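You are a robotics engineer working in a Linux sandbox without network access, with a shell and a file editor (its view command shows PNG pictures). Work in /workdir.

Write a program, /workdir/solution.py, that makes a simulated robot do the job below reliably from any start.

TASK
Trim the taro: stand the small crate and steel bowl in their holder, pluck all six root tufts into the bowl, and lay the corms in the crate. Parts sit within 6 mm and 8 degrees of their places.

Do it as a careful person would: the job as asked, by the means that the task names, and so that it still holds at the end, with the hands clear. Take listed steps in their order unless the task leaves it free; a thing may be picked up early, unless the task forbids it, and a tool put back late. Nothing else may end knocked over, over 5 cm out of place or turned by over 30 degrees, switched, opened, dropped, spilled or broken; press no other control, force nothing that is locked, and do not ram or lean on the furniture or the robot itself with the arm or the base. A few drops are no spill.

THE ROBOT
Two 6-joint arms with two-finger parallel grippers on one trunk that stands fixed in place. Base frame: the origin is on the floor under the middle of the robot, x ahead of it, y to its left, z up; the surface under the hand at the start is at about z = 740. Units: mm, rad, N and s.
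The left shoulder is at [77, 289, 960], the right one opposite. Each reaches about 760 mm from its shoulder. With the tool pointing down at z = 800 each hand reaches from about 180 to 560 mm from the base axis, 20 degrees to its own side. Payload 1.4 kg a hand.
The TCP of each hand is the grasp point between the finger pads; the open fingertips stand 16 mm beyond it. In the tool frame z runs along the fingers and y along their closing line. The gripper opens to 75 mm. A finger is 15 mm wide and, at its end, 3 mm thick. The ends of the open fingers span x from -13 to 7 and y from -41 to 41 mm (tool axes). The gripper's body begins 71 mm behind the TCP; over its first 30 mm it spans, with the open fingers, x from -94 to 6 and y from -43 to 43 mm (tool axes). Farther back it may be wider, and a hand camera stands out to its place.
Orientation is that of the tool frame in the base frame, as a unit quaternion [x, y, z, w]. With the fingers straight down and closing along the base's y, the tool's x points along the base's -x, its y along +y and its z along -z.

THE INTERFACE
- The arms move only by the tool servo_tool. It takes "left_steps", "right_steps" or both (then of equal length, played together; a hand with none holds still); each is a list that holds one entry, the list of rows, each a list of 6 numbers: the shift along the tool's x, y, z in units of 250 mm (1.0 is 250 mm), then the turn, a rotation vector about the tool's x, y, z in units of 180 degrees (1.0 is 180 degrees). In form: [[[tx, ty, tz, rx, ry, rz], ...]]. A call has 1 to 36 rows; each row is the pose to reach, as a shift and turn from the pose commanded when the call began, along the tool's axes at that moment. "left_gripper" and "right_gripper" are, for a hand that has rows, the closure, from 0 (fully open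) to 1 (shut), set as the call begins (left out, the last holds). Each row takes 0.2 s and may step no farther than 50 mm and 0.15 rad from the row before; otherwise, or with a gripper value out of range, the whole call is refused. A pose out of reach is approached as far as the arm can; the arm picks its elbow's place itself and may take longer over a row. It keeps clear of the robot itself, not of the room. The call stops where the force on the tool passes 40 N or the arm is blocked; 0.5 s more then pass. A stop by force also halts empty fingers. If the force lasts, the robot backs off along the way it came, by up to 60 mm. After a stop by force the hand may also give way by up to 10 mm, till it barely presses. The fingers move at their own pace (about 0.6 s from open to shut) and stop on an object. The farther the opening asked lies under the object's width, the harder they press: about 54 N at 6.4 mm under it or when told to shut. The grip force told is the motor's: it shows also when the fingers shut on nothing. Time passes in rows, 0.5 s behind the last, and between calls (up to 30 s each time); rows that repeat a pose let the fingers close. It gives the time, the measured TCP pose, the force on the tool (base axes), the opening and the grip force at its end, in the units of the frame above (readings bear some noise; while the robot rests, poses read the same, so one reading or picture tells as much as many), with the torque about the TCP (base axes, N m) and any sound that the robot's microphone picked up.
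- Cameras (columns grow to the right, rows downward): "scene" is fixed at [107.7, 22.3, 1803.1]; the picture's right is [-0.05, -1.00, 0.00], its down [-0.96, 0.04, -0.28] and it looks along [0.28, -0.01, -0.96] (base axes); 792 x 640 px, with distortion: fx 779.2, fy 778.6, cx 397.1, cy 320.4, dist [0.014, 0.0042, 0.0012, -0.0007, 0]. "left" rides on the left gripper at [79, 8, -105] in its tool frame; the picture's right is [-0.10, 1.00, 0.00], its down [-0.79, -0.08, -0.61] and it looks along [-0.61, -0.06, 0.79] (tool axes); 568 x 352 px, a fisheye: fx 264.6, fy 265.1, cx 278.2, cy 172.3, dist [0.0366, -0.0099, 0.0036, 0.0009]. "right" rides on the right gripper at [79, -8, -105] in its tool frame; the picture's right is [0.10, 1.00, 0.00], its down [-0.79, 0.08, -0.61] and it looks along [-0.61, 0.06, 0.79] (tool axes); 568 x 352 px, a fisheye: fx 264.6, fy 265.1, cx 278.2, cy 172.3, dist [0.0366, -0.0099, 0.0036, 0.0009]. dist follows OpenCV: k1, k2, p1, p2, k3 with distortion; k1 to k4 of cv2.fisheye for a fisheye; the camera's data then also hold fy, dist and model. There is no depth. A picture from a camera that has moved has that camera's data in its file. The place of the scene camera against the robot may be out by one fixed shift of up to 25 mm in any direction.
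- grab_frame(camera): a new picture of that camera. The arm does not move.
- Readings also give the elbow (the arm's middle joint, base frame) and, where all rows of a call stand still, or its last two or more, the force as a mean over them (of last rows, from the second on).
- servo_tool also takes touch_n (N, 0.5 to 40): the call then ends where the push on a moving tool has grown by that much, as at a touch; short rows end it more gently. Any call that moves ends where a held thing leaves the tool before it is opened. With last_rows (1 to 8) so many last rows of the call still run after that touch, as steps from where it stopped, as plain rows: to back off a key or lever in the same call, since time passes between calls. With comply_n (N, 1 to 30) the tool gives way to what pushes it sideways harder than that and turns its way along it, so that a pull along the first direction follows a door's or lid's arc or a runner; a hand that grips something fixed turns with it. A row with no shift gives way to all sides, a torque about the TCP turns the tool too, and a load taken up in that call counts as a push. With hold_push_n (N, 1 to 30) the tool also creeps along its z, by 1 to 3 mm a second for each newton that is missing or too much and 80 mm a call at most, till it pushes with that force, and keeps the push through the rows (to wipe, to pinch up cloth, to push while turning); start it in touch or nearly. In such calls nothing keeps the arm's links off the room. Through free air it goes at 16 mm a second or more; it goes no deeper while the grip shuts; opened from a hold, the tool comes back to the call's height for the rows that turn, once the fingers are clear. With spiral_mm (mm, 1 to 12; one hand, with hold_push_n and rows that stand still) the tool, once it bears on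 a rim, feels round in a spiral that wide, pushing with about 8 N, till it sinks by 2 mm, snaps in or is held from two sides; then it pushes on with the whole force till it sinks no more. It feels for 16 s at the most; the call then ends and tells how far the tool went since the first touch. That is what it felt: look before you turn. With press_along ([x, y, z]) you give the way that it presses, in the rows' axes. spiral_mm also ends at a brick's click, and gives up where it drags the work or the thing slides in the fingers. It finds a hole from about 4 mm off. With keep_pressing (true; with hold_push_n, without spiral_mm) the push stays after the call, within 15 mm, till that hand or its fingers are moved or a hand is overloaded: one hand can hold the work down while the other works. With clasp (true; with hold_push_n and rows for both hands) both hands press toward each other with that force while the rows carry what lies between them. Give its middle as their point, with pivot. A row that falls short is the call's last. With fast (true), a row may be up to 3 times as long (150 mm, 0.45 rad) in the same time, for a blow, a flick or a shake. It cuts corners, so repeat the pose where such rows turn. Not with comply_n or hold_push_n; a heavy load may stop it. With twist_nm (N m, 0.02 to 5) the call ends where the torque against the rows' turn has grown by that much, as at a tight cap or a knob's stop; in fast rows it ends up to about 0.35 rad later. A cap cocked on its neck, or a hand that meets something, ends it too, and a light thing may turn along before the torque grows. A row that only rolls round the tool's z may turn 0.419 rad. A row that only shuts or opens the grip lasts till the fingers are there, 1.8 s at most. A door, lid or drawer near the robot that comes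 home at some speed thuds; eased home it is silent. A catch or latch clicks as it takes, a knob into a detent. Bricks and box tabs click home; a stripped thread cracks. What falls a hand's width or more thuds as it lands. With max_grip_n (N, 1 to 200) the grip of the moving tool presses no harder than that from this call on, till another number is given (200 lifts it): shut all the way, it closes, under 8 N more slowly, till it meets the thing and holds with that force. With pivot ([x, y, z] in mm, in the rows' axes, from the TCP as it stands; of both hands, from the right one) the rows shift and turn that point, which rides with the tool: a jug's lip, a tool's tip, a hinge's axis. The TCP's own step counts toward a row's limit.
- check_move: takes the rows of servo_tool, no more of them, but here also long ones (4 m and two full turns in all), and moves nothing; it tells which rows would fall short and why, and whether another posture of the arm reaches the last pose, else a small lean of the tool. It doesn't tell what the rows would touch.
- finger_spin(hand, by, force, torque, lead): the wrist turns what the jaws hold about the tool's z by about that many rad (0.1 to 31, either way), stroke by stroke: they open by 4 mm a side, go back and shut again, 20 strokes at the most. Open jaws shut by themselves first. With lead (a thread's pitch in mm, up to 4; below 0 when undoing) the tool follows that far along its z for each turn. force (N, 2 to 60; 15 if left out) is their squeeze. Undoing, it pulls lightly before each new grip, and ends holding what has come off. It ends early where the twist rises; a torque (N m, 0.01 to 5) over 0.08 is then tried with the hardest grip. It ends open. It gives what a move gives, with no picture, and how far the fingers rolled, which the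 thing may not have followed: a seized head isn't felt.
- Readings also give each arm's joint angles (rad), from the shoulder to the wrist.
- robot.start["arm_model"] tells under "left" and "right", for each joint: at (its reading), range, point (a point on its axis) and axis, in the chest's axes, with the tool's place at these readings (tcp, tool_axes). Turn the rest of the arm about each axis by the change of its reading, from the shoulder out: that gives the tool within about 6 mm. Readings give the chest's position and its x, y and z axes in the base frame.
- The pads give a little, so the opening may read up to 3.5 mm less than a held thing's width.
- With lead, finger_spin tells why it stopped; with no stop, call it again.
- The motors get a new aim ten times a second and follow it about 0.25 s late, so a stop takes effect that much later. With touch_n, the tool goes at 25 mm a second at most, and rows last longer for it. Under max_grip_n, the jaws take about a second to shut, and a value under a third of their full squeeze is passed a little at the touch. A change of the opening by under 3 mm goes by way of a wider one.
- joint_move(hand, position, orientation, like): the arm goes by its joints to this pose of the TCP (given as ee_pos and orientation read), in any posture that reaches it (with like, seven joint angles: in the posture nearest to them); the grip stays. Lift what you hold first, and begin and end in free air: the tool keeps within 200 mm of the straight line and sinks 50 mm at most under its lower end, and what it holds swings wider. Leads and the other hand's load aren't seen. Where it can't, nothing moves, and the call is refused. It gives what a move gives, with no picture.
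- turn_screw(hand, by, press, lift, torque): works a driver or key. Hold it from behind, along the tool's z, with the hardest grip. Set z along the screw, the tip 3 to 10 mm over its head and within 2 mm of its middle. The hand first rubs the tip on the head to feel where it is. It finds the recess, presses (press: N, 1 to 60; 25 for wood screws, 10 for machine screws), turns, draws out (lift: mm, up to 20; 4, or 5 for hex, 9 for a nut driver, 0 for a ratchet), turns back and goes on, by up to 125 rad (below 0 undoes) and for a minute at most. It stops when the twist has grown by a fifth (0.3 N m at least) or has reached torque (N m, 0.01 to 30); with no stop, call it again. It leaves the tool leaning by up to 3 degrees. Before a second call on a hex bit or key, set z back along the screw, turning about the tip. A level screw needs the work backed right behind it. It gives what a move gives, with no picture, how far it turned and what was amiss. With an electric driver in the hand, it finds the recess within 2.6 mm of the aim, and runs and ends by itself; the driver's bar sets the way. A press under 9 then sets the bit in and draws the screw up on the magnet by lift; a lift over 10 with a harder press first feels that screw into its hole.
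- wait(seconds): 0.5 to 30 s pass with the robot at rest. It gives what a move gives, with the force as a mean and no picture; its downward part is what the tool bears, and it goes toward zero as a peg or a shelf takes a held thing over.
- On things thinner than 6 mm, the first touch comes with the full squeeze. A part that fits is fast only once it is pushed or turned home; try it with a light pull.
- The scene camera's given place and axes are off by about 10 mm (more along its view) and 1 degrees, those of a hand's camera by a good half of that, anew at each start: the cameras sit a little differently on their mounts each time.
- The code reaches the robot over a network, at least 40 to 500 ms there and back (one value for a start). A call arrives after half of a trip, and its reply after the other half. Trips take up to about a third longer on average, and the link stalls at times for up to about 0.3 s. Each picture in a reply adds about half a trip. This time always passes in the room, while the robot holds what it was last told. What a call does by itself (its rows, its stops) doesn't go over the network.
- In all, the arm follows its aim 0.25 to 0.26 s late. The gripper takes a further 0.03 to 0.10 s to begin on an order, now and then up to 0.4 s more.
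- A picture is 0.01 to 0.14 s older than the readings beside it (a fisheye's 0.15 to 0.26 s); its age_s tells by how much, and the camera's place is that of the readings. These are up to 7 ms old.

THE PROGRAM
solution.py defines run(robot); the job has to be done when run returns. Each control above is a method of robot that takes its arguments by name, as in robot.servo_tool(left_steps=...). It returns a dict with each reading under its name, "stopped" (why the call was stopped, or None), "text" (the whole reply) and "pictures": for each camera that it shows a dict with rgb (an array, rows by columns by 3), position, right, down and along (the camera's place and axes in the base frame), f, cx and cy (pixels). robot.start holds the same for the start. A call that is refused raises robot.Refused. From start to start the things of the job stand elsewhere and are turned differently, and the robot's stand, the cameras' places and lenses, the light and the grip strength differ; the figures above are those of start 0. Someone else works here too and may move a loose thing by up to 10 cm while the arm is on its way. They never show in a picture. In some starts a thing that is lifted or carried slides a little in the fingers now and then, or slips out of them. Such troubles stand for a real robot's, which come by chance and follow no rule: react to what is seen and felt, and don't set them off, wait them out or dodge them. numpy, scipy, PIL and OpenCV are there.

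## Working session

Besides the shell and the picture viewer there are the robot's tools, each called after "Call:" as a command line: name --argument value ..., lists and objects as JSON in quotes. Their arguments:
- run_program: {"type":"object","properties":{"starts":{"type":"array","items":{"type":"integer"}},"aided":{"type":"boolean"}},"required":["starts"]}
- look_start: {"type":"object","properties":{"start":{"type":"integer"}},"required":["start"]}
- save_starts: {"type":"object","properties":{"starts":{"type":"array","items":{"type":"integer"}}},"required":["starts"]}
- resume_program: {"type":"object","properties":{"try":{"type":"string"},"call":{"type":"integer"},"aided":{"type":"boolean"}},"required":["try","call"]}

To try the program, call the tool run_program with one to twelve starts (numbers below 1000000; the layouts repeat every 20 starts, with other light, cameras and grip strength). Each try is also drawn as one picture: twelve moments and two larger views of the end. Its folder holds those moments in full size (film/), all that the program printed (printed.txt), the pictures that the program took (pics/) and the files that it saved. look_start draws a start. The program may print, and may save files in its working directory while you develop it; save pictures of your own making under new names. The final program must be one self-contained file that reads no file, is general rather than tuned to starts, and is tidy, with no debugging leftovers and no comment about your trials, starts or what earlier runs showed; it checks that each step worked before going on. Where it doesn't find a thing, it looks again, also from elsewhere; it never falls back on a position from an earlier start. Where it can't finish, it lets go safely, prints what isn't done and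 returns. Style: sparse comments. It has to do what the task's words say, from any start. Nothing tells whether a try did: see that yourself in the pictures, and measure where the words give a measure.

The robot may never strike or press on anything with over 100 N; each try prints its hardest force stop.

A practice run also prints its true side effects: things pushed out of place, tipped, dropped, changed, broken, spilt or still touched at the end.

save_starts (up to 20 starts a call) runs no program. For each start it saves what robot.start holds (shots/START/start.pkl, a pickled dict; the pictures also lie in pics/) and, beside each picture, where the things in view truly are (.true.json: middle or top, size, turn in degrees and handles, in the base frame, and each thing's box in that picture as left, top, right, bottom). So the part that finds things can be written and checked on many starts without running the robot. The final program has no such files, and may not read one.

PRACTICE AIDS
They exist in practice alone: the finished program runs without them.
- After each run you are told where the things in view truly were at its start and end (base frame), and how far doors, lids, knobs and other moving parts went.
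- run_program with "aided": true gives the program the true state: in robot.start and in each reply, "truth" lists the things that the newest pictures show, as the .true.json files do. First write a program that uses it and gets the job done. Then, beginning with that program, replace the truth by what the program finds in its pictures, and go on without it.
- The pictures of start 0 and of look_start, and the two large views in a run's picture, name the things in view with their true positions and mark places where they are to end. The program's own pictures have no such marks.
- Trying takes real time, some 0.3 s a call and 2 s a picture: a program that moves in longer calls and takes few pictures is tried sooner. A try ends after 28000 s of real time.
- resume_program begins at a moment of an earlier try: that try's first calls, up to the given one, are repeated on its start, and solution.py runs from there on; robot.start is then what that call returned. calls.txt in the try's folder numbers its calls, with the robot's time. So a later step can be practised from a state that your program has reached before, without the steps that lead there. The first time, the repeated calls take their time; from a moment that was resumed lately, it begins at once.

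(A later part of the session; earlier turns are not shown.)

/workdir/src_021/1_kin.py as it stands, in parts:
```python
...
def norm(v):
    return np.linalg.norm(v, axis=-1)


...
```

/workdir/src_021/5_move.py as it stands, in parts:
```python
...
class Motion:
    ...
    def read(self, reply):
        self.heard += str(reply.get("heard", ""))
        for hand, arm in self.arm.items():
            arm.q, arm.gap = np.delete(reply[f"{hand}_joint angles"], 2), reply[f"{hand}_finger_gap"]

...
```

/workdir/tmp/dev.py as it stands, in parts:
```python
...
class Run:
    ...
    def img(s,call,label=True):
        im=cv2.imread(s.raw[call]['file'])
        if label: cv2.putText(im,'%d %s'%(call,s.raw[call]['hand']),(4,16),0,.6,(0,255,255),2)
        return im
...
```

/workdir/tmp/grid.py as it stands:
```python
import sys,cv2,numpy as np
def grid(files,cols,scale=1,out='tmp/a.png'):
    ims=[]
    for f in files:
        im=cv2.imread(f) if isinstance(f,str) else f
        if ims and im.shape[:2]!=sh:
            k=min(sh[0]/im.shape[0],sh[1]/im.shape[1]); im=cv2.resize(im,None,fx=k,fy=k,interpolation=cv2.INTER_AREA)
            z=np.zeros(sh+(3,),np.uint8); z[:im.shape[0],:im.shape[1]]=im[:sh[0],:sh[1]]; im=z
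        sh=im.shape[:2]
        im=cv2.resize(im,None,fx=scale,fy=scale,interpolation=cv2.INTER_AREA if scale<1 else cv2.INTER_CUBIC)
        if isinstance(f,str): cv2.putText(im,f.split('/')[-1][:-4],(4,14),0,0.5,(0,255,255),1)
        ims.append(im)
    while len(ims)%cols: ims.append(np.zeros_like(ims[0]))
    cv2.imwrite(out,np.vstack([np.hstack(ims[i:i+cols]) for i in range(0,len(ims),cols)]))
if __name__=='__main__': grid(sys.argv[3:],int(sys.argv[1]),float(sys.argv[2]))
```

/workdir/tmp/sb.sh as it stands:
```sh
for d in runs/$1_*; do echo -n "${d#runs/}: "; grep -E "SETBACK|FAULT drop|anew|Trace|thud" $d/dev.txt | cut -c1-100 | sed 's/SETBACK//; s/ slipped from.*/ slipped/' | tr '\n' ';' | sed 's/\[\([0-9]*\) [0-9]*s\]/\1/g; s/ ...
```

Call:
run_program --starts '[309,303,304,305,306,307,308,310]'

```text
start 309: the program ran to its end; ended at 1213 s after 475 calls; force stops 0; side effects: none; picture: runs/021_start309/film.png
truly, at the start (base frame, mm): small crate middle [368.0, 500.0, 777.0], turned -67.0 degrees; steel bowl middle [360.0, -319.0, 771.0], turned -170.0 degrees; taro corm middle [206.0, 259.0, 761.0], turned -12.0 degrees; root tuft middle [207.0, 270.0, 796.0], turned -12.0 degrees; taro corm middle [227.0, 154.0, 760.0], turned 15.0 degrees; root tuft middle [229.0, 143.0, 791.0], turned 15.0 degrees; taro corm middle [250.0, 72.0, 759.0], turned 2.0 degrees; root tuft middle [249.0, 73.0, 793.0], turned 2.0 degrees; taro corm middle [281.0, -48.0, 758.0], turned -4.0 degrees; root tuft middle [273.0, -60.0, 786.0], turned -4.0 degrees; taro corm middle [204.0, -325.0, 760.0], turned -179.0 degrees; root tuft middle [208.0, -321.0, 794.0], turned -179.0 degrees; taro corm middle [231.0, -162.0, 759.0], turned 15.0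 degrees; root tuft middle [227.0, -148.0, 789.0], turned 15.0 degrees; leaflet middle [656.0, 122.0, 873.0], turned -98.0 degrees
truly, at the end (base frame, mm): small crate middle [421.0, 112.0, 781.0], turned -90.0 degrees; steel bowl middle [418.0, -96.0, 775.0], turned -159.0 degrees; taro corm middle [448.0, 47.0, 769.0], turned -96.0 degrees; root tuft middle [435.0, -113.0, 761.0], turned -41.0 degrees; taro corm middle [386.0, 180.0, 769.0], turned 92.0 degrees; root tuft middle [398.0, -128.0, 761.0], turned 102.0 degrees; taro corm middle [452.0, 180.0, 768.0], turned -108.0 degrees; root tuft middle [401.0, -72.0, 761.0], turned 133.0 degrees; taro corm middle [383.0, 50.0, 768.0], turned 71.0 degrees; root tuft middle [449.0, -87.0, 759.0], turned 8.0 degrees; taro corm middle [388.0, 112.0, 769.0], turned -153.0 degrees; root tuft middle [425.0, -60.0, 759.0], turned -96.0 degrees; taro corm middle [453.0, 115.0, 768.0], turned -87.0 degrees; root tuft middle [392.0, -100.0, 761.0], turned -4.0 degrees
Done.

start 303: the program ran to its end; ended at 989 s after 395 calls; force stops 0; side effects: none; picture: runs/021_start303/film.png
truly, at the start (base frame, mm): small crate middle [521.0, 341.0, 777.0], turned 100.0 degrees; steel bowl middle [466.0, -490.0, 771.0], turned 109.0 degrees; taro corm middle [329.0, 210.0, 761.0], turned -23.0 degrees; root tuft middle [332.0, 221.0, 796.0], turned -23.0 degrees; taro corm middle [277.0, 54.0, 760.0], turned 15.0 degrees; root tuft middle [279.0, 43.0, 791.0], turned 15.0 degrees; taro corm middle [300.0, -28.0, 759.0], turned 2.0 degrees; root tuft middle [299.0, -27.0, 793.0], turned 2.0 degrees; taro corm middle [333.0, -138.0, 758.0], turned 2.0 degrees; root tuft middle [326.0,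 -150.0, 786.0], turned 2.0 degrees; taro corm middle [380.0, -310.0, 760.0], turned 15.0 degrees; root tuft middle [378.0, -316.0, 794.0], turned 15.0 degrees; taro corm middle [278.0, -304.0, 759.0], turned 9.0 degrees; root tuft middle [275.0, -290.0, 789.0], turned 9.0 degrees
truly, at the end (base frame, mm): small crate middle [466.0, 7.0, 781.0], turned 90.0 degrees; steel bowl middle [469.0, -196.0, 775.0], turned 143.0 degrees; taro corm middle [433.0, 10.0, 769.0], turned -146.0 degrees; root tuft middle [456.0, -211.0, 760.0], turned -41.0 degrees; taro corm middle [435.0, -60.0, 769.0], turned -22.0 degrees; root tuft middle [431.0, -196.0, 763.0], turned -41.0 degrees; taro corm middle [435.0, 62.0, 768.0], turned 72.0 degrees; root tuft middle [488.0, -167.0, 761.0], turned 77.0 degrees; taro corm middle [491.0, -62.0, 768.0], turned 87.0 degrees; root tuft middle [488.0, -200.0, 760.0], turned -162.0 degrees; taro corm middle [501.0, 11.0, 769.0], turned 101.0 degrees; root tuft middle [468.0, -234.0, 760.0], turned -66.0 degrees; taro corm middle [504.0, 69.0, 768.0], turned 98.0 degrees; root tuft middle [456.0, -183.0, 760.0], turned 178.0 degrees
Done.

start 304: the program ran to its end; ended at 1038 s after 401 calls; force stops 0; side effects: none; picture: runs/021_start304/film.png
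truly, at the start (base frame, mm): small crate middle [657.0, 242.0, 777.0], turned -16.0 degrees; steel bowl middle [570.0, -384.0, 771.0], turned 79.0 degrees; taro corm middle [477.0, 135.0, 761.0], turned -17.0 degrees; root tuft middle [479.0, 145.0, 796.0], turned -17.0 degrees; taro corm middle [427.0, 4.0, 760.0], turned 15.0 degrees; root tuft middle [429.0, -7.0, 791.0], turned 15.0 degrees; taro corm middle [450.0, -78.0, 759.0], turned 2.0 degrees; root tuft middle [449.0, -77.0, 793.0], turned 2.0 degrees; taro corm middle [469.0, -165.0, 758.0], turned -19.0 degrees; root tuft middle [459.0, -174.0, 786.0], turned -19.0 degrees; taro corm middle [480.0, -241.0, 760.0], turned 4.0 degrees; root tuft middle [476.0, -246.0, 794.0], turned 4.0 degrees; taro corm middle [427.0, -359.0, 759.0], turned 37.0 degrees; root tuft middle [419.0, -348.0, 789.0], turned 37.0 degrees
truly, at the end (base frame, mm): small crate middle [616.0, -40.0, 781.0], turned -90.0 degrees; steel bowl middle [618.0, -246.0, 775.0], turned 97.0 degrees; taro corm middle [580.0, 24.0, 770.0], turned -138.0 degrees; root tuft middle [589.0, -246.0, 761.0], turned -29.0 degrees; taro corm middle [654.0, -109.0, 769.0], turned 73.0 degrees; root tuft middle [639.0, -278.0, 760.0], turned -41.0 degrees; taro corm middle [583.0, -41.0, 768.0], turned -5.0 degrees; root tuft middle [634.0, -215.0, 761.0], turned 60.0 degrees; taro corm middle [570.0, -121.0, 769.0], turned -28.0 degrees; root tuft middle [654.0, -244.0, 760.0], turned -32.0 degrees; taro corm middle [654.0, -49.0, 770.0], turned -97.0 degrees; root tuft middle [603.0, -279.0, 760.0], turned 95.0 degrees; taro corm middle [644.0, 15.0, 769.0], turned -12.0 degrees; root tuft middle [611.0, -228.0, 760.0], turned 61.0 degrees
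Done.

start 305: the program ran to its end; ended at 1112 s after 410 calls; force stops 0; side effects: none; picture: runs/021_start305/film.png
truly, at the start (base frame, mm): small crate middle [523.0, 374.0, 777.0], turned -19.0 degrees; steel bowl middle [612.0, -461.0, 771.0], turned -48.0 degrees; taro corm middle [410.0, 151.0, 761.0], turned -20.0 degrees; root tuft middle [413.0, 161.0, 796.0], turned -20.0 degrees; taro corm middle [427.0, 54.0, 760.0], turned 15.0 degrees; root tuft middle [429.0, 43.0, 791.0], turned 15.0 degrees; taro corm middle [450.0, -28.0, 759.0], turned 2.0 degrees; root tuft middle [449.0, -27.0, 793.0], turned 2.0 degrees; taro corm middle [413.0, -101.0, 758.0], turned -13.0 degrees; root tuft middle [404.0, -111.0, 786.0], turned -13.0 degrees; taro corm middle [396.0, -189.0, 760.0], turned 79.0 degrees; root tuft middle [399.0, -194.0, 794.0], turned 79.0 degrees; taro corm middle [421.0, -273.0, 759.0], turned 4.0 degrees; root tuft middle [420.0, -258.0, 789.0], turned 4.0 degrees
truly, at the end (base frame, mm): small crate middle [617.0, 11.0, 781.0], turned -90.0 degrees; steel bowl middle [620.0, -195.0, 775.0], turned -24.0 degrees; taro corm middle [587.0, 8.0, 771.0], turned 166.0 degrees; root tuft middle [626.0, -208.0, 761.0], turned -85.0 degrees; taro corm middle [595.0, 70.0, 769.0], turned 11.0 degrees; root tuft middle [642.0, -166.0, 761.0], turned -118.0 degrees; taro corm middle [582.0, -61.0, 768.0], turned -1.0 degrees; root tuft middle [654.0, -211.0, 761.0], turned -43.0 degrees; taro corm middle [649.0, 80.0, 768.0], turned -47.0 degrees; taro corm middle [651.0, 6.0, 769.0], turned -89.0 degrees; root tuft middle [608.0, -165.0, 760.0], turned -44.0 degrees; taro corm middle [653.0, -56.0,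 768.0], turned 78.0 degrees
Done.

start 306: the program ran to its end; ended at 953 s after 395 calls; force stops 0; side effects: none; picture: runs/021_start306/film.png
truly, at the start (base frame, mm): small crate middle [503.0, 250.0, 777.0], turned 114.0 degrees; steel bowl middle [532.0, -476.0, 771.0], turned 113.0 degrees; taro corm middle [390.0, 65.0, 761.0], turned -3.0 degrees; root tuft middle [389.0, 76.0, 796.0], turned -3.0 degrees; taro corm middle [327.0, -46.0, 760.0], turned 15.0 degrees; root tuft middle [329.0, -57.0, 791.0], turned 15.0 degrees; taro corm middle [350.0, -128.0, 759.0], turned 2.0 degrees; root tuft middle [349.0, -127.0, 793.0], turned 2.0 degrees; taro corm middle [309.0, -235.0, 758.0], turned -34.0 degrees; root tuft middle [296.0, -241.0, 786.0], turned -34.0 degrees; taro corm middle [406.0, -287.0, 761.0], turned -7.0 degrees; root tuft middle [401.0, -291.0, 794.0], turned -7.0 degrees; taro corm middle [334.0, -378.0, 759.0], turned -13.0 degrees; root tuft middle [337.0, -364.0, 789.0], turned -13.0 degrees; leaflet middle [728.0, -149.0, 873.0], turned -85.0 degrees
truly, at the end (base frame, mm): small crate middle [516.0, -93.0, 781.0], turned 90.0 degrees; steel bowl middle [520.0, -296.0, 775.0], turned 136.0 degrees; taro corm middle [492.0, -94.0, 770.0], turned 176.0 degrees; root tuft middle [499.0, -267.0, 761.0], turned -76.0 degrees; taro corm middle [479.0, -162.0, 769.0], turned -19.0 degrees; root tuft middle [556.0, -289.0, 760.0], turned -16.0 degrees; taro corm middle [547.0, -32.0, 769.0], turned 73.0 degrees; root tuft middle [522.0, -333.0, 761.0], turned -54.0 degrees; taro corm middle [490.0, -23.0, 768.0], turned 89.0 degrees; root tuft middle [506.0, -306.0, 760.0], turned -2.0 degrees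; taro corm middle [547.0, -93.0, 769.0], turned -82.0 degrees; root tuft middle [538.0, -270.0, 760.0], turned 52.0 degrees; taro corm middle [548.0, -162.0, 768.0], turned 111.0 degrees; root tuft middle [534.0, -307.0, 760.0], turned -92.0 degrees
Done.

start 307: the program ran to its end; ended at 1091 s after 421 calls; force stops 0; side effects: none; picture: runs/021_start307/film.png
truly, at the start (base frame, mm): small crate middle [522.0, 288.0, 777.0], turned -137.0 degrees; steel bowl middle [536.0, -518.0, 771.0], turned 172.0 degrees; taro corm middle [432.0, 96.0, 761.0], turned -24.0 degrees; root tuft middle [436.0, 107.0, 796.0], turned -24.0 degrees; taro corm middle [377.0, 4.0, 760.0], turned 15.0 degrees; root tuft middle [379.0, -7.0, 791.0], turned 15.0 degrees; taro corm middle [400.0, -78.0, 759.0], turned 2.0 degrees; root tuft middle [399.0, -77.0, 793.0], turned 2.0 degrees; taro corm middle [368.0, -163.0, 758.0], turned -25.0 degrees; root tuft middle [356.0, -170.0, 786.0], turned -25.0 degrees; taro corm middle [593.0, -357.0, 760.0], turned -54.0 degrees; root tuft middle [587.0, -357.0, 794.0], turned -54.0 degrees; taro corm middle [484.0, -351.0, 759.0], turned 28.0 degrees; root tuft middle [477.0, -338.0, 789.0], turned 28.0 degrees
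truly, at the end (base frame, mm): small crate middle [570.0, -39.0, 781.0], turned 90.0 degrees; steel bowl middle [569.0, -245.0, 775.0], turned -150.0 degrees; taro corm middle [541.0, -108.0, 769.0], turned 170.0 degrees; root tuft middle [536.0, -228.0, 761.0], turned -67.0 degrees; taro corm middle [544.0, -35.0, 769.0], turned 17.0 degrees; root tuft middle [600.0, -256.0, 760.0], turned -15.0 degrees; taro corm middle [604.0, -103.0, 769.0], turned -87.0 degrees; root tuft middle [588.0, -213.0, 761.0], turned 45.0 degrees; taro corm middle [545.0, 28.0, 769.0], turned -172.0 degrees; root tuft middle [549.0, -267.0, 760.0], turned -125.0 degrees; taro corm middle [597.0, -34.0, 769.0], turned -77.0 degrees; root tuft middle [581.0, -275.0, 763.0], turned -53.0 degrees; taro corm middle [606.0, 21.0, 768.0], turned 104.0 degrees; root tuft middle [569.0, -236.0, 760.0], turned 139.0 degrees
Done.

start 308: the program ran to its end; ended at 1069 s after 409 calls; force stops 0; side effects: none; picture: runs/021_start308/film.png
truly, at the start (base frame, mm): small crate middle [585.0, 366.0, 777.0], turned 47.0 degrees; steel bowl middle [753.0, -477.0, 771.0], turned 50.0 degrees; taro corm middle [519.0, 164.0, 761.0], turned 27.0 degrees; root tuft middle [513.0, 173.0, 796.0], turned 27.0 degrees; taro corm middle [427.0, 54.0, 760.0], turned 15.0 degrees; root tuft middle [429.0, 43.0, 791.0], turned 15.0 degrees; taro corm middle [450.0, -28.0, 759.0], turned 2.0 degrees; root tuft middle [449.0, -27.0, 793.0], turned 2.0 degrees; taro corm middle [454.0, -218.0, 758.0], turned -8.0 degrees; root tuft middle [446.0, -229.0, 786.0], turned -8.0 degrees; taro corm middle [536.0, -338.0, 760.0], turned -108.0 degrees; root tuft middle [533.0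, -333.0, 794.0], turned -108.0 degrees; taro corm middle [433.0, -315.0, 759.0], turned 19.0 degrees; root tuft middle [428.0, -302.0, 789.0], turned 19.0 degrees
truly, at the end (base frame, mm): small crate middle [619.0, 9.0, 781.0], turned -89.0 degrees; steel bowl middle [620.0, -195.0, 775.0], turned 49.0 degrees; taro corm middle [590.0, 7.0, 769.0], turned -19.0 degrees; root tuft middle [602.0, -226.0, 761.0], turned -13.0 degrees; taro corm middle [600.0, 69.0, 769.0], turned -158.0 degrees; root tuft middle [610.0, -178.0, 760.0], turned -14.0 degrees; taro corm middle [590.0, -46.0, 769.0], turned 116.0 degrees; root tuft middle [656.0, -190.0, 761.0], turned -14.0 degrees; taro corm middle [658.0, 19.0, 769.0], turned -88.0 degrees; root tuft middle [626.0, -220.0, 760.0], turned -128.0 degrees; taro corm middle [657.0, 70.0, 769.0], turned -57.0 degrees; root tuft middle [643.0, -165.0, 760.0], turned 52.0 degrees; taro corm middle [645.0, -42.0, 768.0], turned 144.0 degrees; root tuft middle [592.0, -196.0, 761.0], turned 29.0 degrees
Done.

start 310: the program ran to its end; ended at 1260 s after 490 calls; force stops 0; side effects: none; picture: runs/021_start310/film.png
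truly, at the start (base frame, mm): small crate middle [657.0, 372.0, 777.0], turned -84.0 degrees; steel bowl middle [627.0, -356.0, 771.0], turned -158.0 degrees; taro corm middle [519.0, 198.0, 761.0], turned -15.0 degrees; root tuft middle [520.0, 209.0, 796.0], turned -15.0 degrees; taro corm middle [427.0, 54.0, 760.0], turned 15.0 degrees; root tuft middle [429.0, 43.0, 791.0], turned 15.0 degrees; taro corm middle [450.0, -28.0, 759.0], turned 2.0 degrees; root tuft middle [449.0, -27.0, 793.0], turned 2.0 degrees; taro corm middle [491.0, -109.0, 758.0], turned -9.0 degrees; root tuft middle [482.0, -119.0, 786.0], turned -9.0 degrees; taro corm middle [437.0, -396.0, 760.0], turned 148.0 degrees; root tuft middle [442.0, -394.0, 794.0], turned 148.0 degrees; taro corm middle [435.0, -225.0, 759.0], turned 45.0 degrees; root tuft middle [424.0, -215.0, 789.0], turned 45.0 degrees
truly, at the end (base frame, mm): small crate middle [620.0, 12.0, 781.0], turned -91.0 degrees; steel bowl middle [619.0, -196.0, 775.0], turned -147.0 degrees; taro corm middle [644.0, -57.0, 769.0], turned -51.0 degrees; root tuft middle [601.0, -193.0, 760.0], turned -115.0 degrees; taro corm middle [595.0, 64.0, 769.0], turned 18.0 degrees; root tuft middle [630.0, -187.0, 760.0], turned -84.0 degrees; taro corm middle [586.0, -54.0, 770.0], turned 68.0 degrees; root tuft middle [656.0, -188.0, 761.0], turned -2.0 degrees; taro corm middle [661.0, 19.0, 769.0], turned -81.0 degrees; root tuft middle [614.0, -217.0, 760.0], turned 30.0 degrees; taro corm middle [645.0, 84.0, 769.0], turned 110.0 degrees; root tuft middle [639.0, -211.0, 763.0], turned 132.0 degrees; taro corm middle [601.0, 6.0, 768.0], turned -165.0 degrees; root tuft middle [619.0, -161.0, 761.0], turned 80.0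 degrees
Done.
```

```bash
cd /workdir && bash tmp/sb.sh 021; grep -h "hover\|seated" runs/021_start309/dev.txt runs/021_start310/dev.txt | cut -c1-150; cat tmp/last.py; grep "in bowl\|survey" runs/021_start305/dev.txt | cut -c1-100
```

```text
021_start303: 
021_start304: 
021_start305: 
021_start306: 
021_start307: 
021_start308: 
021_start309: 49 the crate slipped;
021_start310: 71 the crate does not sit in its place;114 the crate does not sit in its place;
[77 203s]   hover share 0.78 change [-0.71  0.91  0.87  0.33  1.11  0.25] off [-0.75  3.8   2.02  0.45  0.97  0.2 ]
[95 243s]   seated? share 0.97 aside 2.2 raised -0.1 lean 0.3 askew 0.1
[111 278s]   hover share 0.87 change [ 4.68  3.23 -3.24  0.81  1.45  0.  ] off [ 2.99  2.39 -5.57  0.85  1.76 -0.07]
[114 281s]   hover share 0.90 change [ 0.5   0.43  0.45 -0.04 -0.13 -0.  ] off [ 1.05  2.11  1.51  0.49  0.64 -0.05]
[132 325s]   seated? share 0.60 aside 0.5 raised -0.4 lean 0.7 askew 0.0
[53 133s]   hover share 0.83 change [-2.56 -0.46 -2.61 -0.49 -0.09 -0.68] off [-2.89 -1.47 -2.89 -0.51 -0.33 -0.72]
[71 179s]   seated? share 0.96 aside 6.7 raised 8.7 lean 3.0 askew 0.6
[96 232s]   hover share 0.89 change [-1.18 -2.56 -1.34 -0.01 -0.18 -0.34] off [-0.24 -2.12 -0.63 -0.1  -0.57 -0.43]
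[114 277s]   seated? share 0.96 aside 7.1 raised 8.9 lean 3.2 askew 0.1
[140 333s]   hover share 0.92 change [ 1.25  0.85 -1.97  0.89 -0.29  0.03] off [ 2.45 -1.8  -1.02  0.78 -0.52  0.02]
[158 372s]   seated? share 0.96 aside 3.2 raised -0.1 lean 0.3 askew 0.1
[169 401s]   hover share 0.84 change [ 2.3  -6.08 -0.19  0.49 -0.96 -0.  ] off [ 3.04 -4.97  1.48  0.68 -1.44 -0.17]
[187 450s]   seated? share 0.77 aside 0.3 raised 1.8 lean 1.0 askew 0.0
import sys,glob,os,cv2,numpy as np
sys.path.insert(0,'/workdir/tmp')
from grid import grid
ims=[]
for d in sorted(glob.glob('/workdir/runs/%s_*'%sys.argv[1]),key=lambda d:int(d.split('start')[1])):
    fs=sorted((f for f in glob.glob(d+'/pics/*.png') if 'scene' not in f),key=lambda f:int(os.path.basename(f).split('_')[0]))
    for f in fs[-2:]:
        im=cv2.imread(f)[:230,130:440].copy(); cv2.putText(im,d.split('start')[1],(4,18),0,.7,(0,255,255),2); ims.append(im)
grid(ims,4,1.25)
[40 98s] survey [('crate', [508.0, 382.0, 740.0], False, 0), ('bowl', [607.0, -448.0, 740.0], False,
[136 356s]   in bowl 1 after 0
[166 436s]   in bowl 2 after 1
[194 514s]   in bowl 3 after 2
[222 594s]   in bowl 4 after 3
[249 671s]   in bowl 5 after 4
[280 759s]   in bowl 6 after 5
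[408 1103s] survey [('crate', [610.0, 18.0, 743.0], False, 0), ('bowl', [613.0, -187.0, 743.0], Fals
```

View /workdir/runs/021_start305/film.png

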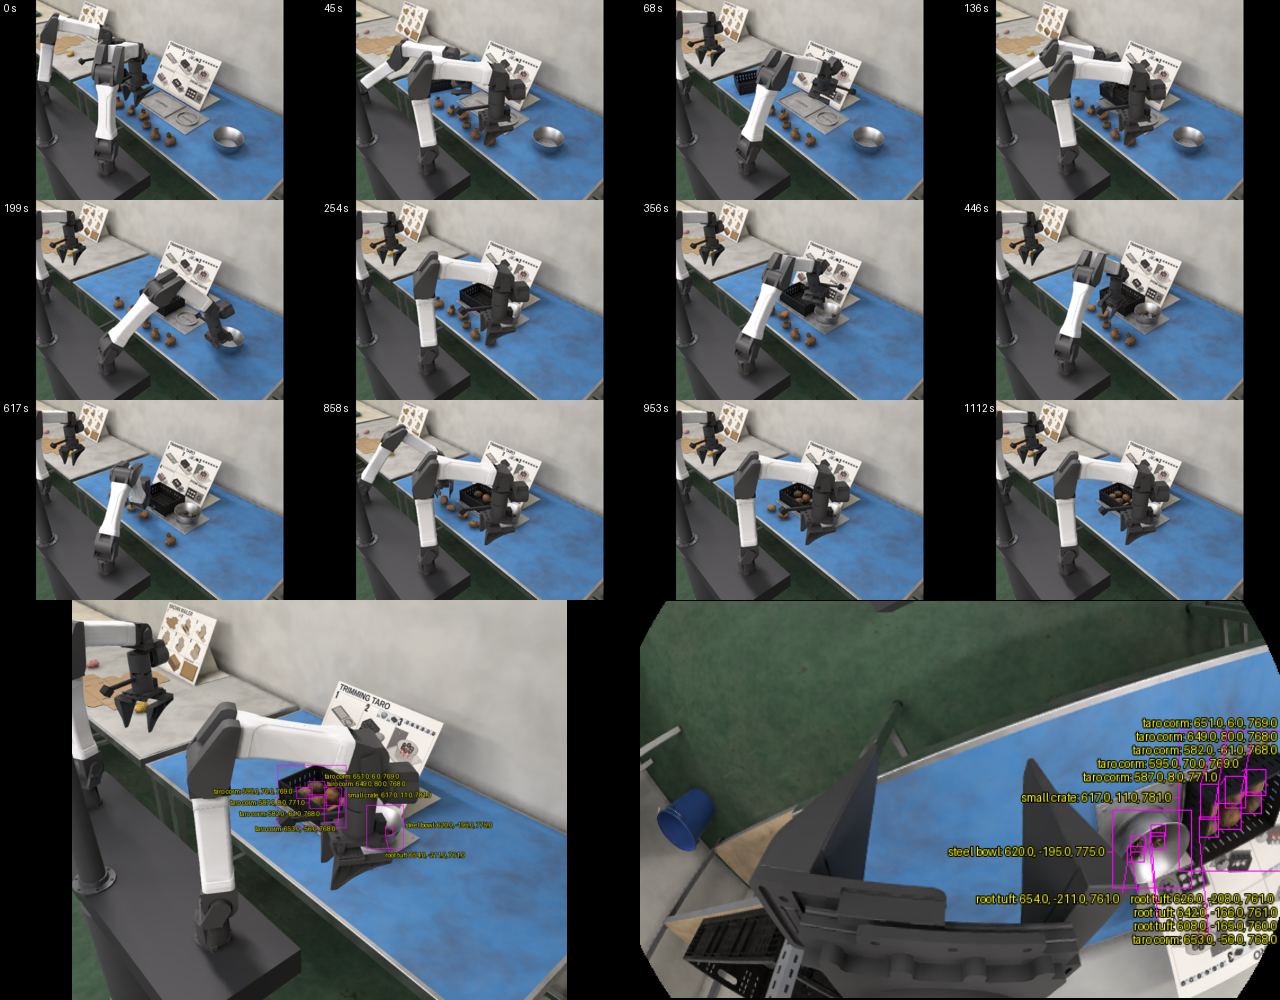

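```bash
cd /workdir && python - <<'E'
exec(open('/workdir/tmp/dev.py').read())
r=Run('021_start305')
ims=[cv2.resize(r.img(c)[:230,130:440],None,fx=2,fy=2,interpolation=cv2.INTER_CUBIC) for c in r.calls[-2:]]
r=Run('021_start310')
print([c for c in r.calls if 50<c<116])
grid(ims,2)
E
awk -F'[][ ]' '$2>=44 && $2<=160' runs/021_start310/dev.txt | grep -v "survey\|vessel\|refit" | cut -c1-170
```

```text
[52, 53, 60, 64, 66, 69, 71, 74, 76, 78, 80, 82, 84, 86, 88, 95, 96, 103, 107, 109, 112, 114]
[46 119s]     settle 1.7 -> 0.6 in 1
[47 120s]   shut left crate 5.8
[50 129s]     settle 4.0 -> 1.7 in 1
[53 133s]   hover share 0.83 change [-2.56 -0.46 -2.61 -0.49 -0.09 -0.68] off [-2.89 -1.47 -2.89 -0.51 -0.33 -0.72]
[54 136s]   way [ 6.66 -6.66 14.39] [ 8.28 -8.09 16.65 -3.85 -3.73  0.11]
[55 138s]   way [-6.34  6.34 13.39] [-2.46  3.39 16.07 -3.87 -4.37 -0.11]
[56 140s]   way [-4.  4. -1.] [ 2.29  1.57  6.74 -0.63 -1.11  0.02]
[57 142s]   down [ 4.69 -1.43  3.79 -0.71 -0.83  0.1 ]
[71 179s]   seated? share 0.96 aside 6.7 raised 8.7 lean 3.0 askew 0.6
[71 179s] SETBACK the crate does not sit in its place
[84 205s] SEAT crate
[84 205s]   wall grip crate cost 3.8 True lean 37
[86 213s]   wall grip crate cost 3.8 True lean 49
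[89 221s]     settle 1.3 -> 1.3 in 0
[90 223s]   shut left crate 5.8
[93 228s]     settle 2.8 -> 0.8 in 1
[96 232s]   hover share 0.89 change [-1.18 -2.56 -1.34 -0.01 -0.18 -0.34] off [-0.24 -2.12 -0.63 -0.1  -0.57 -0.43]
[97 235s]   way [ 6.66 -6.66 14.39] [ 7.7  -7.98 15.   -3.67 -3.67 -0.13]
[98 237s]   way [-6.34  6.34 13.39] [-2.56  1.53 18.9  -3.85 -4.22 -0.1 ]
[99 239s]   way [-4.  4. -1.] [ 2.28  1.96 10.2  -0.54 -1.31 -0.07]
[100 241s]   down [ 6.04 -0.17  6.18 -0.46 -1.22  0.2 ]
[114 277s]   seated? share 0.96 aside 7.1 raised 8.9 lean 3.2 askew 0.1
[114 277s] SETBACK the crate does not sit in its place
[128 305s] SEAT crate
[128 305s]   wall grip crate cost 4.0 True lean 37
[130 314s]   wall grip crate cost 3.6 True lean 38
[134 324s]     settle 2.3 -> 1.4 in 1
[135 325s]   shut left crate 5.8
[137 329s]     settle 2.7 -> 2.9 in 0
[140 333s]   hover share 0.92 change [ 1.25  0.85 -1.97  0.89 -0.29  0.03] off [ 2.45 -1.8  -1.02  0.78 -0.52  0.02]
[141 336s]   way [-6.66 -6.66 14.39] [-5.61 -8.23 14.67 -3.21  3.09 -0.34]
[142 337s]   way [ 6.34  6.34 13.39] [ 3.27  2.   15.   -3.61  3.38 -0.34]
[143 339s]   way [ 4.  4. -1.] [ 4.01  3.19  1.19 -0.25  0.34 -0.07]
[144 341s]   down [ 2.84  2.69 -1.2  -0.01 -0.07  0.03]
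[158 372s]   seated? share 0.96 aside 3.2 raised -0.1 lean 0.3 askew 0.1
[158 372s] SEAT bowl
[158 372s]   wall grip bowl cost 1.1 True lean 22
[160 377s]   wall grip bowl cost 1.1 True lean 22
```

View /workdir/tmp/a.png

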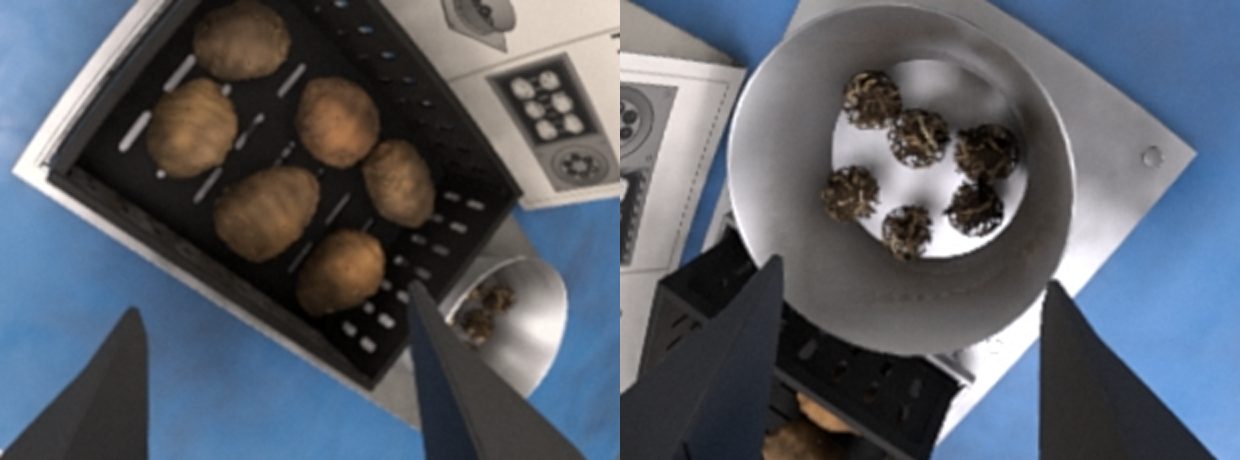

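```bash
cd /workdir && cat > tmp/ways.py <<'E'
import glob,re,sys,numpy as np
np.set_printoptions(precision=1,suppress=True,linewidth=200)
rows=[]
for d in sorted(sum((glob.glob('runs/%s_start*'%p) for p in sys.argv[1:]),[])):
    try: L=open(d+'/dev.txt').read().splitlines()
    except: continue
    ways=[];kind=None
    for l in L:
        if 'SEAT ' in l: kind=l.split()[-1]; ways=[]
        m=re.search(r'way \[(.*?)\] \[(.*?)\]',l)
        if m: ways.append((np.array(m[1].split(),float),np.array(m[2].split(),float)))
        m=re.search(r'down \[(.*?)\]',l)
        if m: down=np.array(m[1].split(),float)
        m=re.search(r'seated\? share (\S+) aside (\S+) raised (\S+)',l)
        if m and len(ways)>=3:
            s=ways[-1][0][:2]
            if kind=='crate': B=np.diag(np.sign(s))
            else: u=s/np.linalg.norm(s); B=np.array([u,[-u[1],u[0]]])
            f=lambda a:np.r_[B@a[:2],a[2]]
            rows.append((kind,d[5:],int(d.split('start')[1])%20,[f(w[1]-np.r_[w[0],0,0,0])*[0,0,1]+f(w[1])*[1,1,0] for w in ways],f(down),float(m[2]),float(m[3])))
for k in('crate','bowl'):
    for r in rows:
        if r[0]==k: print(k,r[1],r[2],*r[3],r[4],r[5],r[6],'<<<<' if r[6]>5 else '')
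E
python tmp/ways.py 014 015 017 020 021 | grep crate
```

```text
crate 014_start40 0 [-9.6 -4.9  2.1] [ 2.8  2.3 -1.3] [2.9 3.  4.5] [ 2.9  3.  -1.3] 4.2 -1.1 
crate 014_start41 1 [-8.6 -7.9  0.7] [ 3.4  1.6 -0. ] [3.  2.9 2.9] [ 1.9  2.3 -0.5] 3.1 -0.2 
crate 014_start42 2 [-8.5 -6.5  0.2] [3.2 2.8 0.2] [3.  3.1 1.8] [ 1.9  3.5 -0.3] 3.5 -0.6 
crate 014_start43 3 [-9.8 -7.3 -0.2] [2.  2.9 1.5] [1.  2.7 1.5] [-2.5 -0.3 -2.2] 2.8 0.5 
crate 014_start44 4 [-9.9 -6.6  4.1] [1.2 1.5 2.8] [2.1 2.5 3.1] [ 2.1  1.9 -0.6] 3.7 -0.1 
crate 014_start45 5 [ -6.7 -10.9  -4.1] [ 2.5  1.5 -0.3] [1.3 0.9 3.2] [ 0.9  0.5 -2.2] 3.1 -0.3 
crate 014_start46 6 [-9.7 -6.9  1.1] [ 1.4  0.5 -0.6] [1.6 1.6 2.4] [ 1.9  0.4 -1.1] 3.1 -0.0 
crate 014_start47 7 [-6.5 -5.7  1.1] [ 3.   0.8 -0.7] [2.2 1.7 3.7] [ 2.   1.  -0.8] 3.2 -0.2 
crate 015_start48 8 [-6.8 -3.5 -2.1] [ 0.5  1.5 -0.9] [0.8 4.8 2.6] [1.  2.8 0.3] 2.6 0.4 
crate 015_start49 9 [-7.5 -6.4  1.5] [3.  2.  0.3] [1.9 1.6 1.4] [-0.9  2.1 -1. ] 2.9 -0.5 
crate 015_start50 10 [-6.2 -9.  -0.2] [2.4 2.5 2.3] [2.8 3.2 0.4] [-0.1  1.9 -1.4] 1.9 0.0 
crate 015_start51 11 [-8.2 -7.   0.8] [3.1 0.5 1.1] [1.9 2.2 3.9] [1.5 1.4 1.3] 3.0 0.7 
crate 015_start52 12 [-8.1 -7.9  0.6] [ 3.9  1.9 -0.8] [4.  3.  2.4] [ 3.7  2.6 -1.8] 3.4 -0.5 
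crate 015_start53 13 [-8.6 -5.8  2.1] [3.2 3.4 1.6] [2.6 4.5 1.1] [-0.1 -1.3 -1.1] 2.4 -0.3 
crate 015_start54 14 [-7.8 -6.9 -0.6] [ 2.8  1.1 -0.1] [2.5 1.8 3.3] [ 2.2  0.8 -1.8] 3.0 -0.7 
crate 015_start55 15 [-6.6 -4.  -0.2] [0.5 4.7 1.7] [1.6 3.2 1. ] [-1.9 -0.6 -1.2] 2.7 -0.2 
crate 017_start56 16 [-6.8 -5.7  1.5] [3.4 2.9 0.9] [2.2 3.8 3.9] [2.9 2.1 0.1] 4.1 -0.7 
crate 017_start57 17 [-11.4  -5.8   1.4] [1.2 4.5 4.1] [-1.8  5.5  8.7] [-1.8  5.5  3.7] 4.4 8.4 <<<<
crate 017_start57 17 [-9.7 -7.4  4. ] [2.3 5.2 3.5] [0.9 4.2 4.5] [1.3 4.6 0.1] 3.0 0.0 
crate 017_start58 18 [-6.9 -5.1  2.3] [ 2.2  1.6 -1.5] [3.2 2.2 2.4] [ 2.5  1.7 -0.7] 3.2 -0.1 
crate 017_start59 19 [-8.6 -7.1  2.6] [3.2 2.2 7.1] [2.7 2.8 1.5] [ 0.3  2.7 -0.9] 3.4 -0.2 
crate 017_start60 0 [-8.9 -4.9 -0. ] [3.  4.8 1.8] [3.  4.3 1.6] [ 0.8  0.9 -0.4] 0.8 -0.5 
crate 017_start61 1 [-9.1 -6.2  3.1] [ 3.2  1.4 -0.1] [3.4 3.2 3.4] [2.3 1.7 0.2] 3.9 -0.1 
crate 017_start62 2 [-8.4 -7.6  1.6] [2.3 2.1 0.8] [2.2 3.3 4.4] [ 0.5  3.5 -0.7] 3.5 0.5 
crate 017_start63 3 [-9.4 -6.7  1.6] [ 2.9  1.4 -1.7] [3.5 3.  3. ] [ 2.2  3.  -0.6] 3.3 -0.2 
crate 020_start300 0 [-5.9 -5.1 -0.6] [3.7 3.8 1.9] [2.9 3.3 1.4] [-0.5 -1.1 -0.9] 3.7 -1.4 
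crate 020_start301 1 [-8.4 -7.8  1.1] [ 2.9  0.5 -0.7] [2.1 2.8 3.6] [ 0.9  2.1 -1.2] 3.3 -0.6 
crate 020_start302 2 [-7.2 -8.1  0.7] [3.2 2.5 2.5] [2.8 2.6 2.9] [ 2.   1.2 -0.3] 1.4 0.2 
crate 020_start309 9 [-6.7 -6.8 -0.2] [2.8 2.9 1.4] [3.1 2.  1.7] [ 2.2 -0.2 -0.3] 1.1 0.3 
crate 020_start312 12 [-7.4 -6.4  1. ] [3.2 0.7 0.4] [2.8 2.8 4. ] [ 3.   1.4 -0.5] 3.5 0.4 
crate 020_start313 13 [-7.6 -8.7  2.1] [2.8 1.  3.1] [1.7 4.3 1.8] [ 1.7  2.3 -1.1] 1.3 0.1 
crate 020_start316 16 [-7.1 -6.  -1.3] [ 3.3  3.3 -0.1] [3.5 4.  1.8] [2.8 3.4 0.1] 3.2 -0.1 
crate 020_start329 9 [-5.8 -8.6 -0.9] [ 3.1  0.7 -0.7] [2.1 1.8 2.5] [ 0.7  2.5 -1.3] 2.7 -0.2 
crate 021_start303 3 [-6.8 -5.5 -0.4] [2.3 2.9 2. ] [3.5 3.4 3.3] [ 3.2  2.9 -1.3] 4.1 0.9 
crate 021_start304 4 [-8.  -7.3 -0.2] [1.9 1.5 0.9] [3.  2.5 2.9] [ 3.3  1.6 -0.8] 3.3 -0.3 
crate 021_start305 5 [-7.7 -5.2  2.9] [3.5 2.2 0.1] [2.8 2.  3.8] [ 2.2  2.  -1.9] 3.2 -1.0 
crate 021_start306 6 [-8.1 -6.8  0.8] [ 2.7  1.9 -1.2] [3.5 3.7 2.7] [ 3.9  2.6 -0.7] 4.4 0.0 
crate 021_start307 7 [-8.  -7.1  1. ] [3.4 2.3 2.2] [2.9 3.2 0.8] [-0.7  0.8 -1.4] 0.9 -0.3 
crate 021_start308 8 [-6.7 -7.1 -2.4] [1.  0.4 1. ] [ 0.7 -0.4  2.9] [ 2.3  1.8 -0.9] 2.0 0.3 
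crate 021_start309 9 [-7.7 -5.5  1.7] [1.8 4.1 3.9] [1.4 4.3 3. ] [0.9 2.8 0.1] 2.2 -0.1 
crate 021_start310 10 [-8.3 -8.1  2.3] [2.5 3.4 2.7] [-2.3  1.6  7.7] [-4.7 -1.4  3.8] 6.7 8.7 <<<<
crate 021_start310 10 [-7.7 -8.   0.6] [2.6 1.5 5.5] [-2.3  2.  11.2] [-6.  -0.2  6.2] 7.1 8.9 <<<<
crate 021_start310 10 [-5.6 -8.2  0.3] [3.3 2.  1.6] [4.  3.2 2.2] [ 2.8  2.7 -1.2] 3.2 -0.1 
```

```bash
cd /workdir && python tmp/ways.py 014 015 017 020 021 | grep bowl | cut -c1-130; grep -n "RIM_HEIGHT\|BOWL_FOOT" src/1_kin.py; awk -F'[][ ]' '$2>=40 && $2<=52' runs/021_start309/dev.txt | grep -v "survey\|vessel"| cut -c1-150
```

```text
bowl 014_start40 0 [-6.4 -2.4  1.6] [ 2.  -1.5  1.6] [ 0.6 -0.5  1.9] [ 0.3 -1.3 -1.4] 0.8 -0.3 
bowl 014_start41 1 [-8.   0.   2.1] [ 1.3 -0.5  3.8] [0.9 0.4 2.5] [-0.1  0.1 -0.4] 0.1 0.4 
bowl 014_start42 2 [-8.1 -2.   2.6] [1.6 0.5 1.5] [-0.2 -1.5  2.9] [-0.9 -0.6 -0.7] 0.7 0.1 
bowl 014_start43 3 [-6.9  1.7  3.1] [ 2.3 -0.   2. ] [ 0.9 -1.   2.6] [ 0.2  0.3 -0.1] 0.7 0.1 
bowl 014_start44 4 [-7.  -0.1  3.6] [0.4 0.5 4.8] [-1.1  0.6  4.7] [-1.  -1.   1.4] 2.1 2.8 
bowl 014_start45 5 [-13.    3.5   7.1] [3.2 2.7 1.9] [1.9 0.  2.8] [1.5 1.6 1.2] 1.0 1.1 
bowl 014_start46 6 [-9.1  1.   2. ] [0.1 1.1 3.2] [-0.9  0.3  3. ] [-1.4 -1.3 -1.3] 0.6 1.3 
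bowl 014_start47 7 [-10.3   3.4   5. ] [1.  1.2 3.6] [0.1 2.7 5. ] [-0.3  1.2  0.3] 0.8 -0.3 
bowl 015_start48 8 [-20.9   0.1   7.5] [-6.5 -3.5  7. ] [-13.3  -1.5  12.4] [-13.3  -2.9  11.3] 13.7 11.4 <<<<
bowl 015_start48 8 [-18.4   3.3   6.2] [-2.4  2.2  1. ] [-5.5 -0.3  8.4] [-4.5  0.7  5.5] 0.7 0.2 
bowl 015_start49 9 [-7.6  0.9  2. ] [ 0.7 -2.1  0.4] [ 0.2 -1.1  2.7] [-0.4 -1.2  0.2] 0.3 0.4 
bowl 015_start50 10 [-10.1   0.4   4.4] [ 1.5 -1.2  3.8] [1.3 0.7 3.1] [0.1 1.1 0.5] 0.6 1.1 
bowl 015_start51 11 [-6.7  0.3  1.8] [ 1.2 -0.6  3.7] [-0.8 -1.4  3.7] [-0.4 -0.2  0.5] 0.7 0.7 
bowl 015_start52 12 [-8.  -0.2  0.7] [1.4 0.2 3.1] [ 0.7 -0.5  2.7] [-0.7 -1.2 -2.3] 0.4 -0.2 
bowl 015_start53 13 [-7.   0.3  0.3] [-0.2  1.   3.5] [-0.4  1.1  4.2] [-0.6  0.8 -0.9] 1.6 0.7 
bowl 015_start54 14 [-11.1  -1.9   3.9] [ 0.8 -0.3  2.8] [ 0.9 -1.2  1.9] [-0.1 -0.3 -1.4] 0.3 0.1 
bowl 015_start55 15 [-5.7 -0.   1.1] [ 2.5 -0.7  1.5] [0.7 1.2 2.9] [ 0.4 -0.3 -1.9] 0.9 -0.5 
bowl 017_start56 16 [-6.5 -0.4  2.2] [ 0.4 -0.5  2.9] [ 0.2 -1.4  3.7] [ 0.  -0.  -0.2] 1.3 -0.1 
bowl 017_start57 17 [-10.8  -2.4   6.6] [0.5 1.1 3.2] [-0.1 -0.9  4. ] [ 0.8 -0.3  1.4] 1.5 1.1 
bowl 017_start58 18 [-9.1 -0.9  4.5] [0.5 0.3 2.7] [ 1.4 -0.9  1.7] [-0.7 -1.2  0.7] 0.8 0.2 
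bowl 017_start59 19 [-11.5  -2.1   5. ] [1.  0.  4.6] [-0.  -0.1  4.4] [ 0.2  0.  -0. ] 1.4 0.3 
bowl 017_start60 0 [-11.4  -4.6   5.2] [3.7 0.6 1.4] [ 3.2 -0.2  0.3] [ 1.6 -0.8 -0.6] 1.0 0.1 
bowl 017_start61 1 [-8.6  1.2  2.4] [1.9 0.6 4.1] [ 1.  -1.7  1.6] [-0.2 -0.9 -1.3] 0.6 0.3 
bowl 017_start62 2 [-7.1  1.7  2.9] [2.1 1.5 2.6] [1.9 0.7 3.9] [ 0.8  0.  -0.1] 1.0 0.2 
bowl 017_start63 3 [-6.5  1.6  0.8] [ 1.5 -0.4  2.1] [ 0.8 -0.1  3.8] [-0.2 -0.   0.1] 1.5 0.3 
bowl 020_start300 0 [-9.8 -2.5  3.5] [ 0.9 -2.4  3.6] [ 0.6 -0.7  3.2] [-0.4 -0.1 -1.3] 0.8 -0.1 
bowl 020_start301 1 [-7.7  0.8  1.1] [1.8 0.5 3.4] [0.6 1.  3.1] [-0.8  0.9 -0.1] 0.7 0.2 
bowl 020_start302 2 [-8.4 -0.6  1. ] [ 0.7 -0.2  3.4] [-1.   1.1  2.3] [-1.   0.7 -1.5] 1.2 -0.2 
bowl 020_start309 9 [-6.2  1.3  1.9] [-0.4 -1.6  1. ] [-0.1 -0.6  3.1] [-0.9 -1.7 -0.2] 0.6 0.7 
bowl 020_start312 12 [-8.1  0.1  2.3] [ 2.  -0.3  3.6] [ 0.8 -0.5  2.5] [ 0.8 -0.1 -0.3] 0.4 0.4 
bowl 020_start313 13 [-9.2  0.8  2.7] [0.4 0.9 3.4] [-0.2  0.2  3.8] [-1.3 -1.5 -0.1] 1.0 -0.1 
bowl 020_start316 16 [-12.2  -3.    6.6] [0.8 0.1 2.9] [ 0.5 -0.8  3.8] [ 0.2 -0.8  0.6] 1.3 1.3 
bowl 020_start329 9 [-6.8  0.4  1.2] [ 1.2 -1.1  2.4] [-0.2 -0.5  4. ] [-1.  -1.4  0.6] 0.2 0.8 
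bowl 021_start303 3 [-5.9  2.3  2.1] [2.1 0.5 1.8] [ 1.2 -0.7  3. ] [ 0.9 -0.5  0.4] 0.8 0.3 
bowl 021_start304 4 [-9.3  0.3  3. ] [-0.9  1.3  4.2] [-0.1 -1.3  2.7] [-1.8 -0.7 -0.1] 1.0 1.4 
bowl 021_start305 5 [-7.2  2.3  2.1] [2.  0.5 3.6] [1.2 1.3 1.9] [ 0.2  1.6 -0.9] 0.3 0.7 
bowl 021_start306 6 [-7.4  2.3  3.6] [1.9 0.2 2.9] [0.1 1.8 4.1] [-0.3 -0.2 -0.1] 1.5 0.6 
bowl 021_start307 7 [-9.1  0.2  1.6] [ 0.2 -0.1  3.7] [-1.1  1.3  4.3] [-1.   0.8 -1.7] 0.9 -0.1 
bowl 021_start308 8 [-8.3  1.4  2.7] [ 1.2 -1.3  2.6] [ 0.6 -0.6  3.5] [-0.6 -1.6 -0.7] 0.4 -0.2 
bowl 021_start309 9 [-2.7  2.2 -2.7] [-1.1  0.3  2.8] [-0.6  0.6  1.5] [-1.3  0.  -0.4] 0.5 -0.4 
bowl 021_start310 10 [-7.   0.2  2.5] [ 1.2 -0.5  3.3] [ 1.  -0.6  2.7] [ 0.  -1.  -0.5] 0.3 1.8 
21:RIM_HEIGHT = 13.0
24:BOWL_FOOT, BOWL_RIM, BOWL_HEIGHT = 50.0, 71.5, 63.0
[40 106s] fingers left 0.53 [-1.01 -7.82 -1.69]
[40 106s] fingers right 0.67 [ 3.65 -0.91  8.12]
[40 106s] learnt share 0.94 [array([-0.21,  1.1 , -0.41]), array([ 1.08,  0.89, -0.03])]
[40 106s] SEAT crate
[40 106s]   wall grip crate cost 2.1 True lean 0
[42 124s]   refit crate 1 share 0.97 [ 2.25  0.73 -0.62]
[42 124s]   wall grip crate cost 2.1 True lean 0
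[44 129s]   refit crate 1 share 0.59 [-0.62 -2.99  0.07]
[44 129s]   refit crate 2 share 0.71 [ 0.03 -0.11  0.22]
[46 134s]     settle 2.2 -> 0.7 in 1
[47 135s]   shut left crate 5.6
[49 142s] STOP time: 142.1
left_finger_force: 40.9
[49 142s] SETBACK the crate slipped from the left hand
```

```bash
cd /workdir && cat > tmp/q310.py <<'E'
exec(open('/workdir/tmp/dev.py').read())
for name,cs in (('021_start310',(54,55,56,57,97,98,99,100,141,142,143,144)),):
  r=Run(name)
  for i in cs:
    n,a,rep=r.log[i-1]
    print(i,len(a['left_steps'][0]),np.array(rep['left_ee_pos']),np.array(rep['left_ft_force']),np.delete(rep['left_joint angles'],2))
E
python tmp/q310.py
```

```text
54 5 [609.8 104.9 823.7] [-7.5  4.2 -2. ] [0.372 0.892 1.292 0.26  1.768 0.342]
55 7 [599.6 119.4 823.4] [ 2.2 -1.1 -1.9] [0.354 0.829 1.417 0.183 1.761 0.326]
56 7 [606.4 111.6 818.9] [-5.7  3.6 -2.5] [0.374 0.923 1.223 0.358 1.798 0.321]
57 5 [608.6 108.8 816.4] [-9.4  4.8  2.2] [0.377 0.946 1.19  0.375 1.799 0.326]
97 7 [626.1 110.  825.6] [ 0.4 -0.1 -0.8] [ 0.374  0.85   1.494 -0.103  1.824  0.295]
98 7 [614.2 120.3 827.8] [ 3.8 -3.  -2.8] [ 0.363  0.794  1.593 -0.157  1.817  0.288]
99 6 [621.6 113.9 824. ] [-5.6  1.9  0. ] [ 0.379  0.855  1.45  -0.01   1.85   0.269]
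100 5 [624.3 111.7 820.2] [-1.8  1.7  1.3] [0.382 0.878 1.422 0.    1.857 0.274]
141 5 [620.8 107.5 821.1] [ 1.2 -0.1 -0.5] [0.346 1.021 1.009 0.511 1.709 0.328]
142 5 [629.8 118.4 819.7] [-5.2  1.8 -1.2] [0.319 1.054 0.949 0.539 1.688 0.309]
143 6 [626.1 113.  814.2] [ 6.  -0.6 -1.9] [0.353 1.018 1.061 0.429 1.768 0.298]
144 5 [624.5 112.2 812.4] [ 3.3 -0.3  0.4] [0.358 1.009 1.089 0.405 1.778 0.3  ]
```

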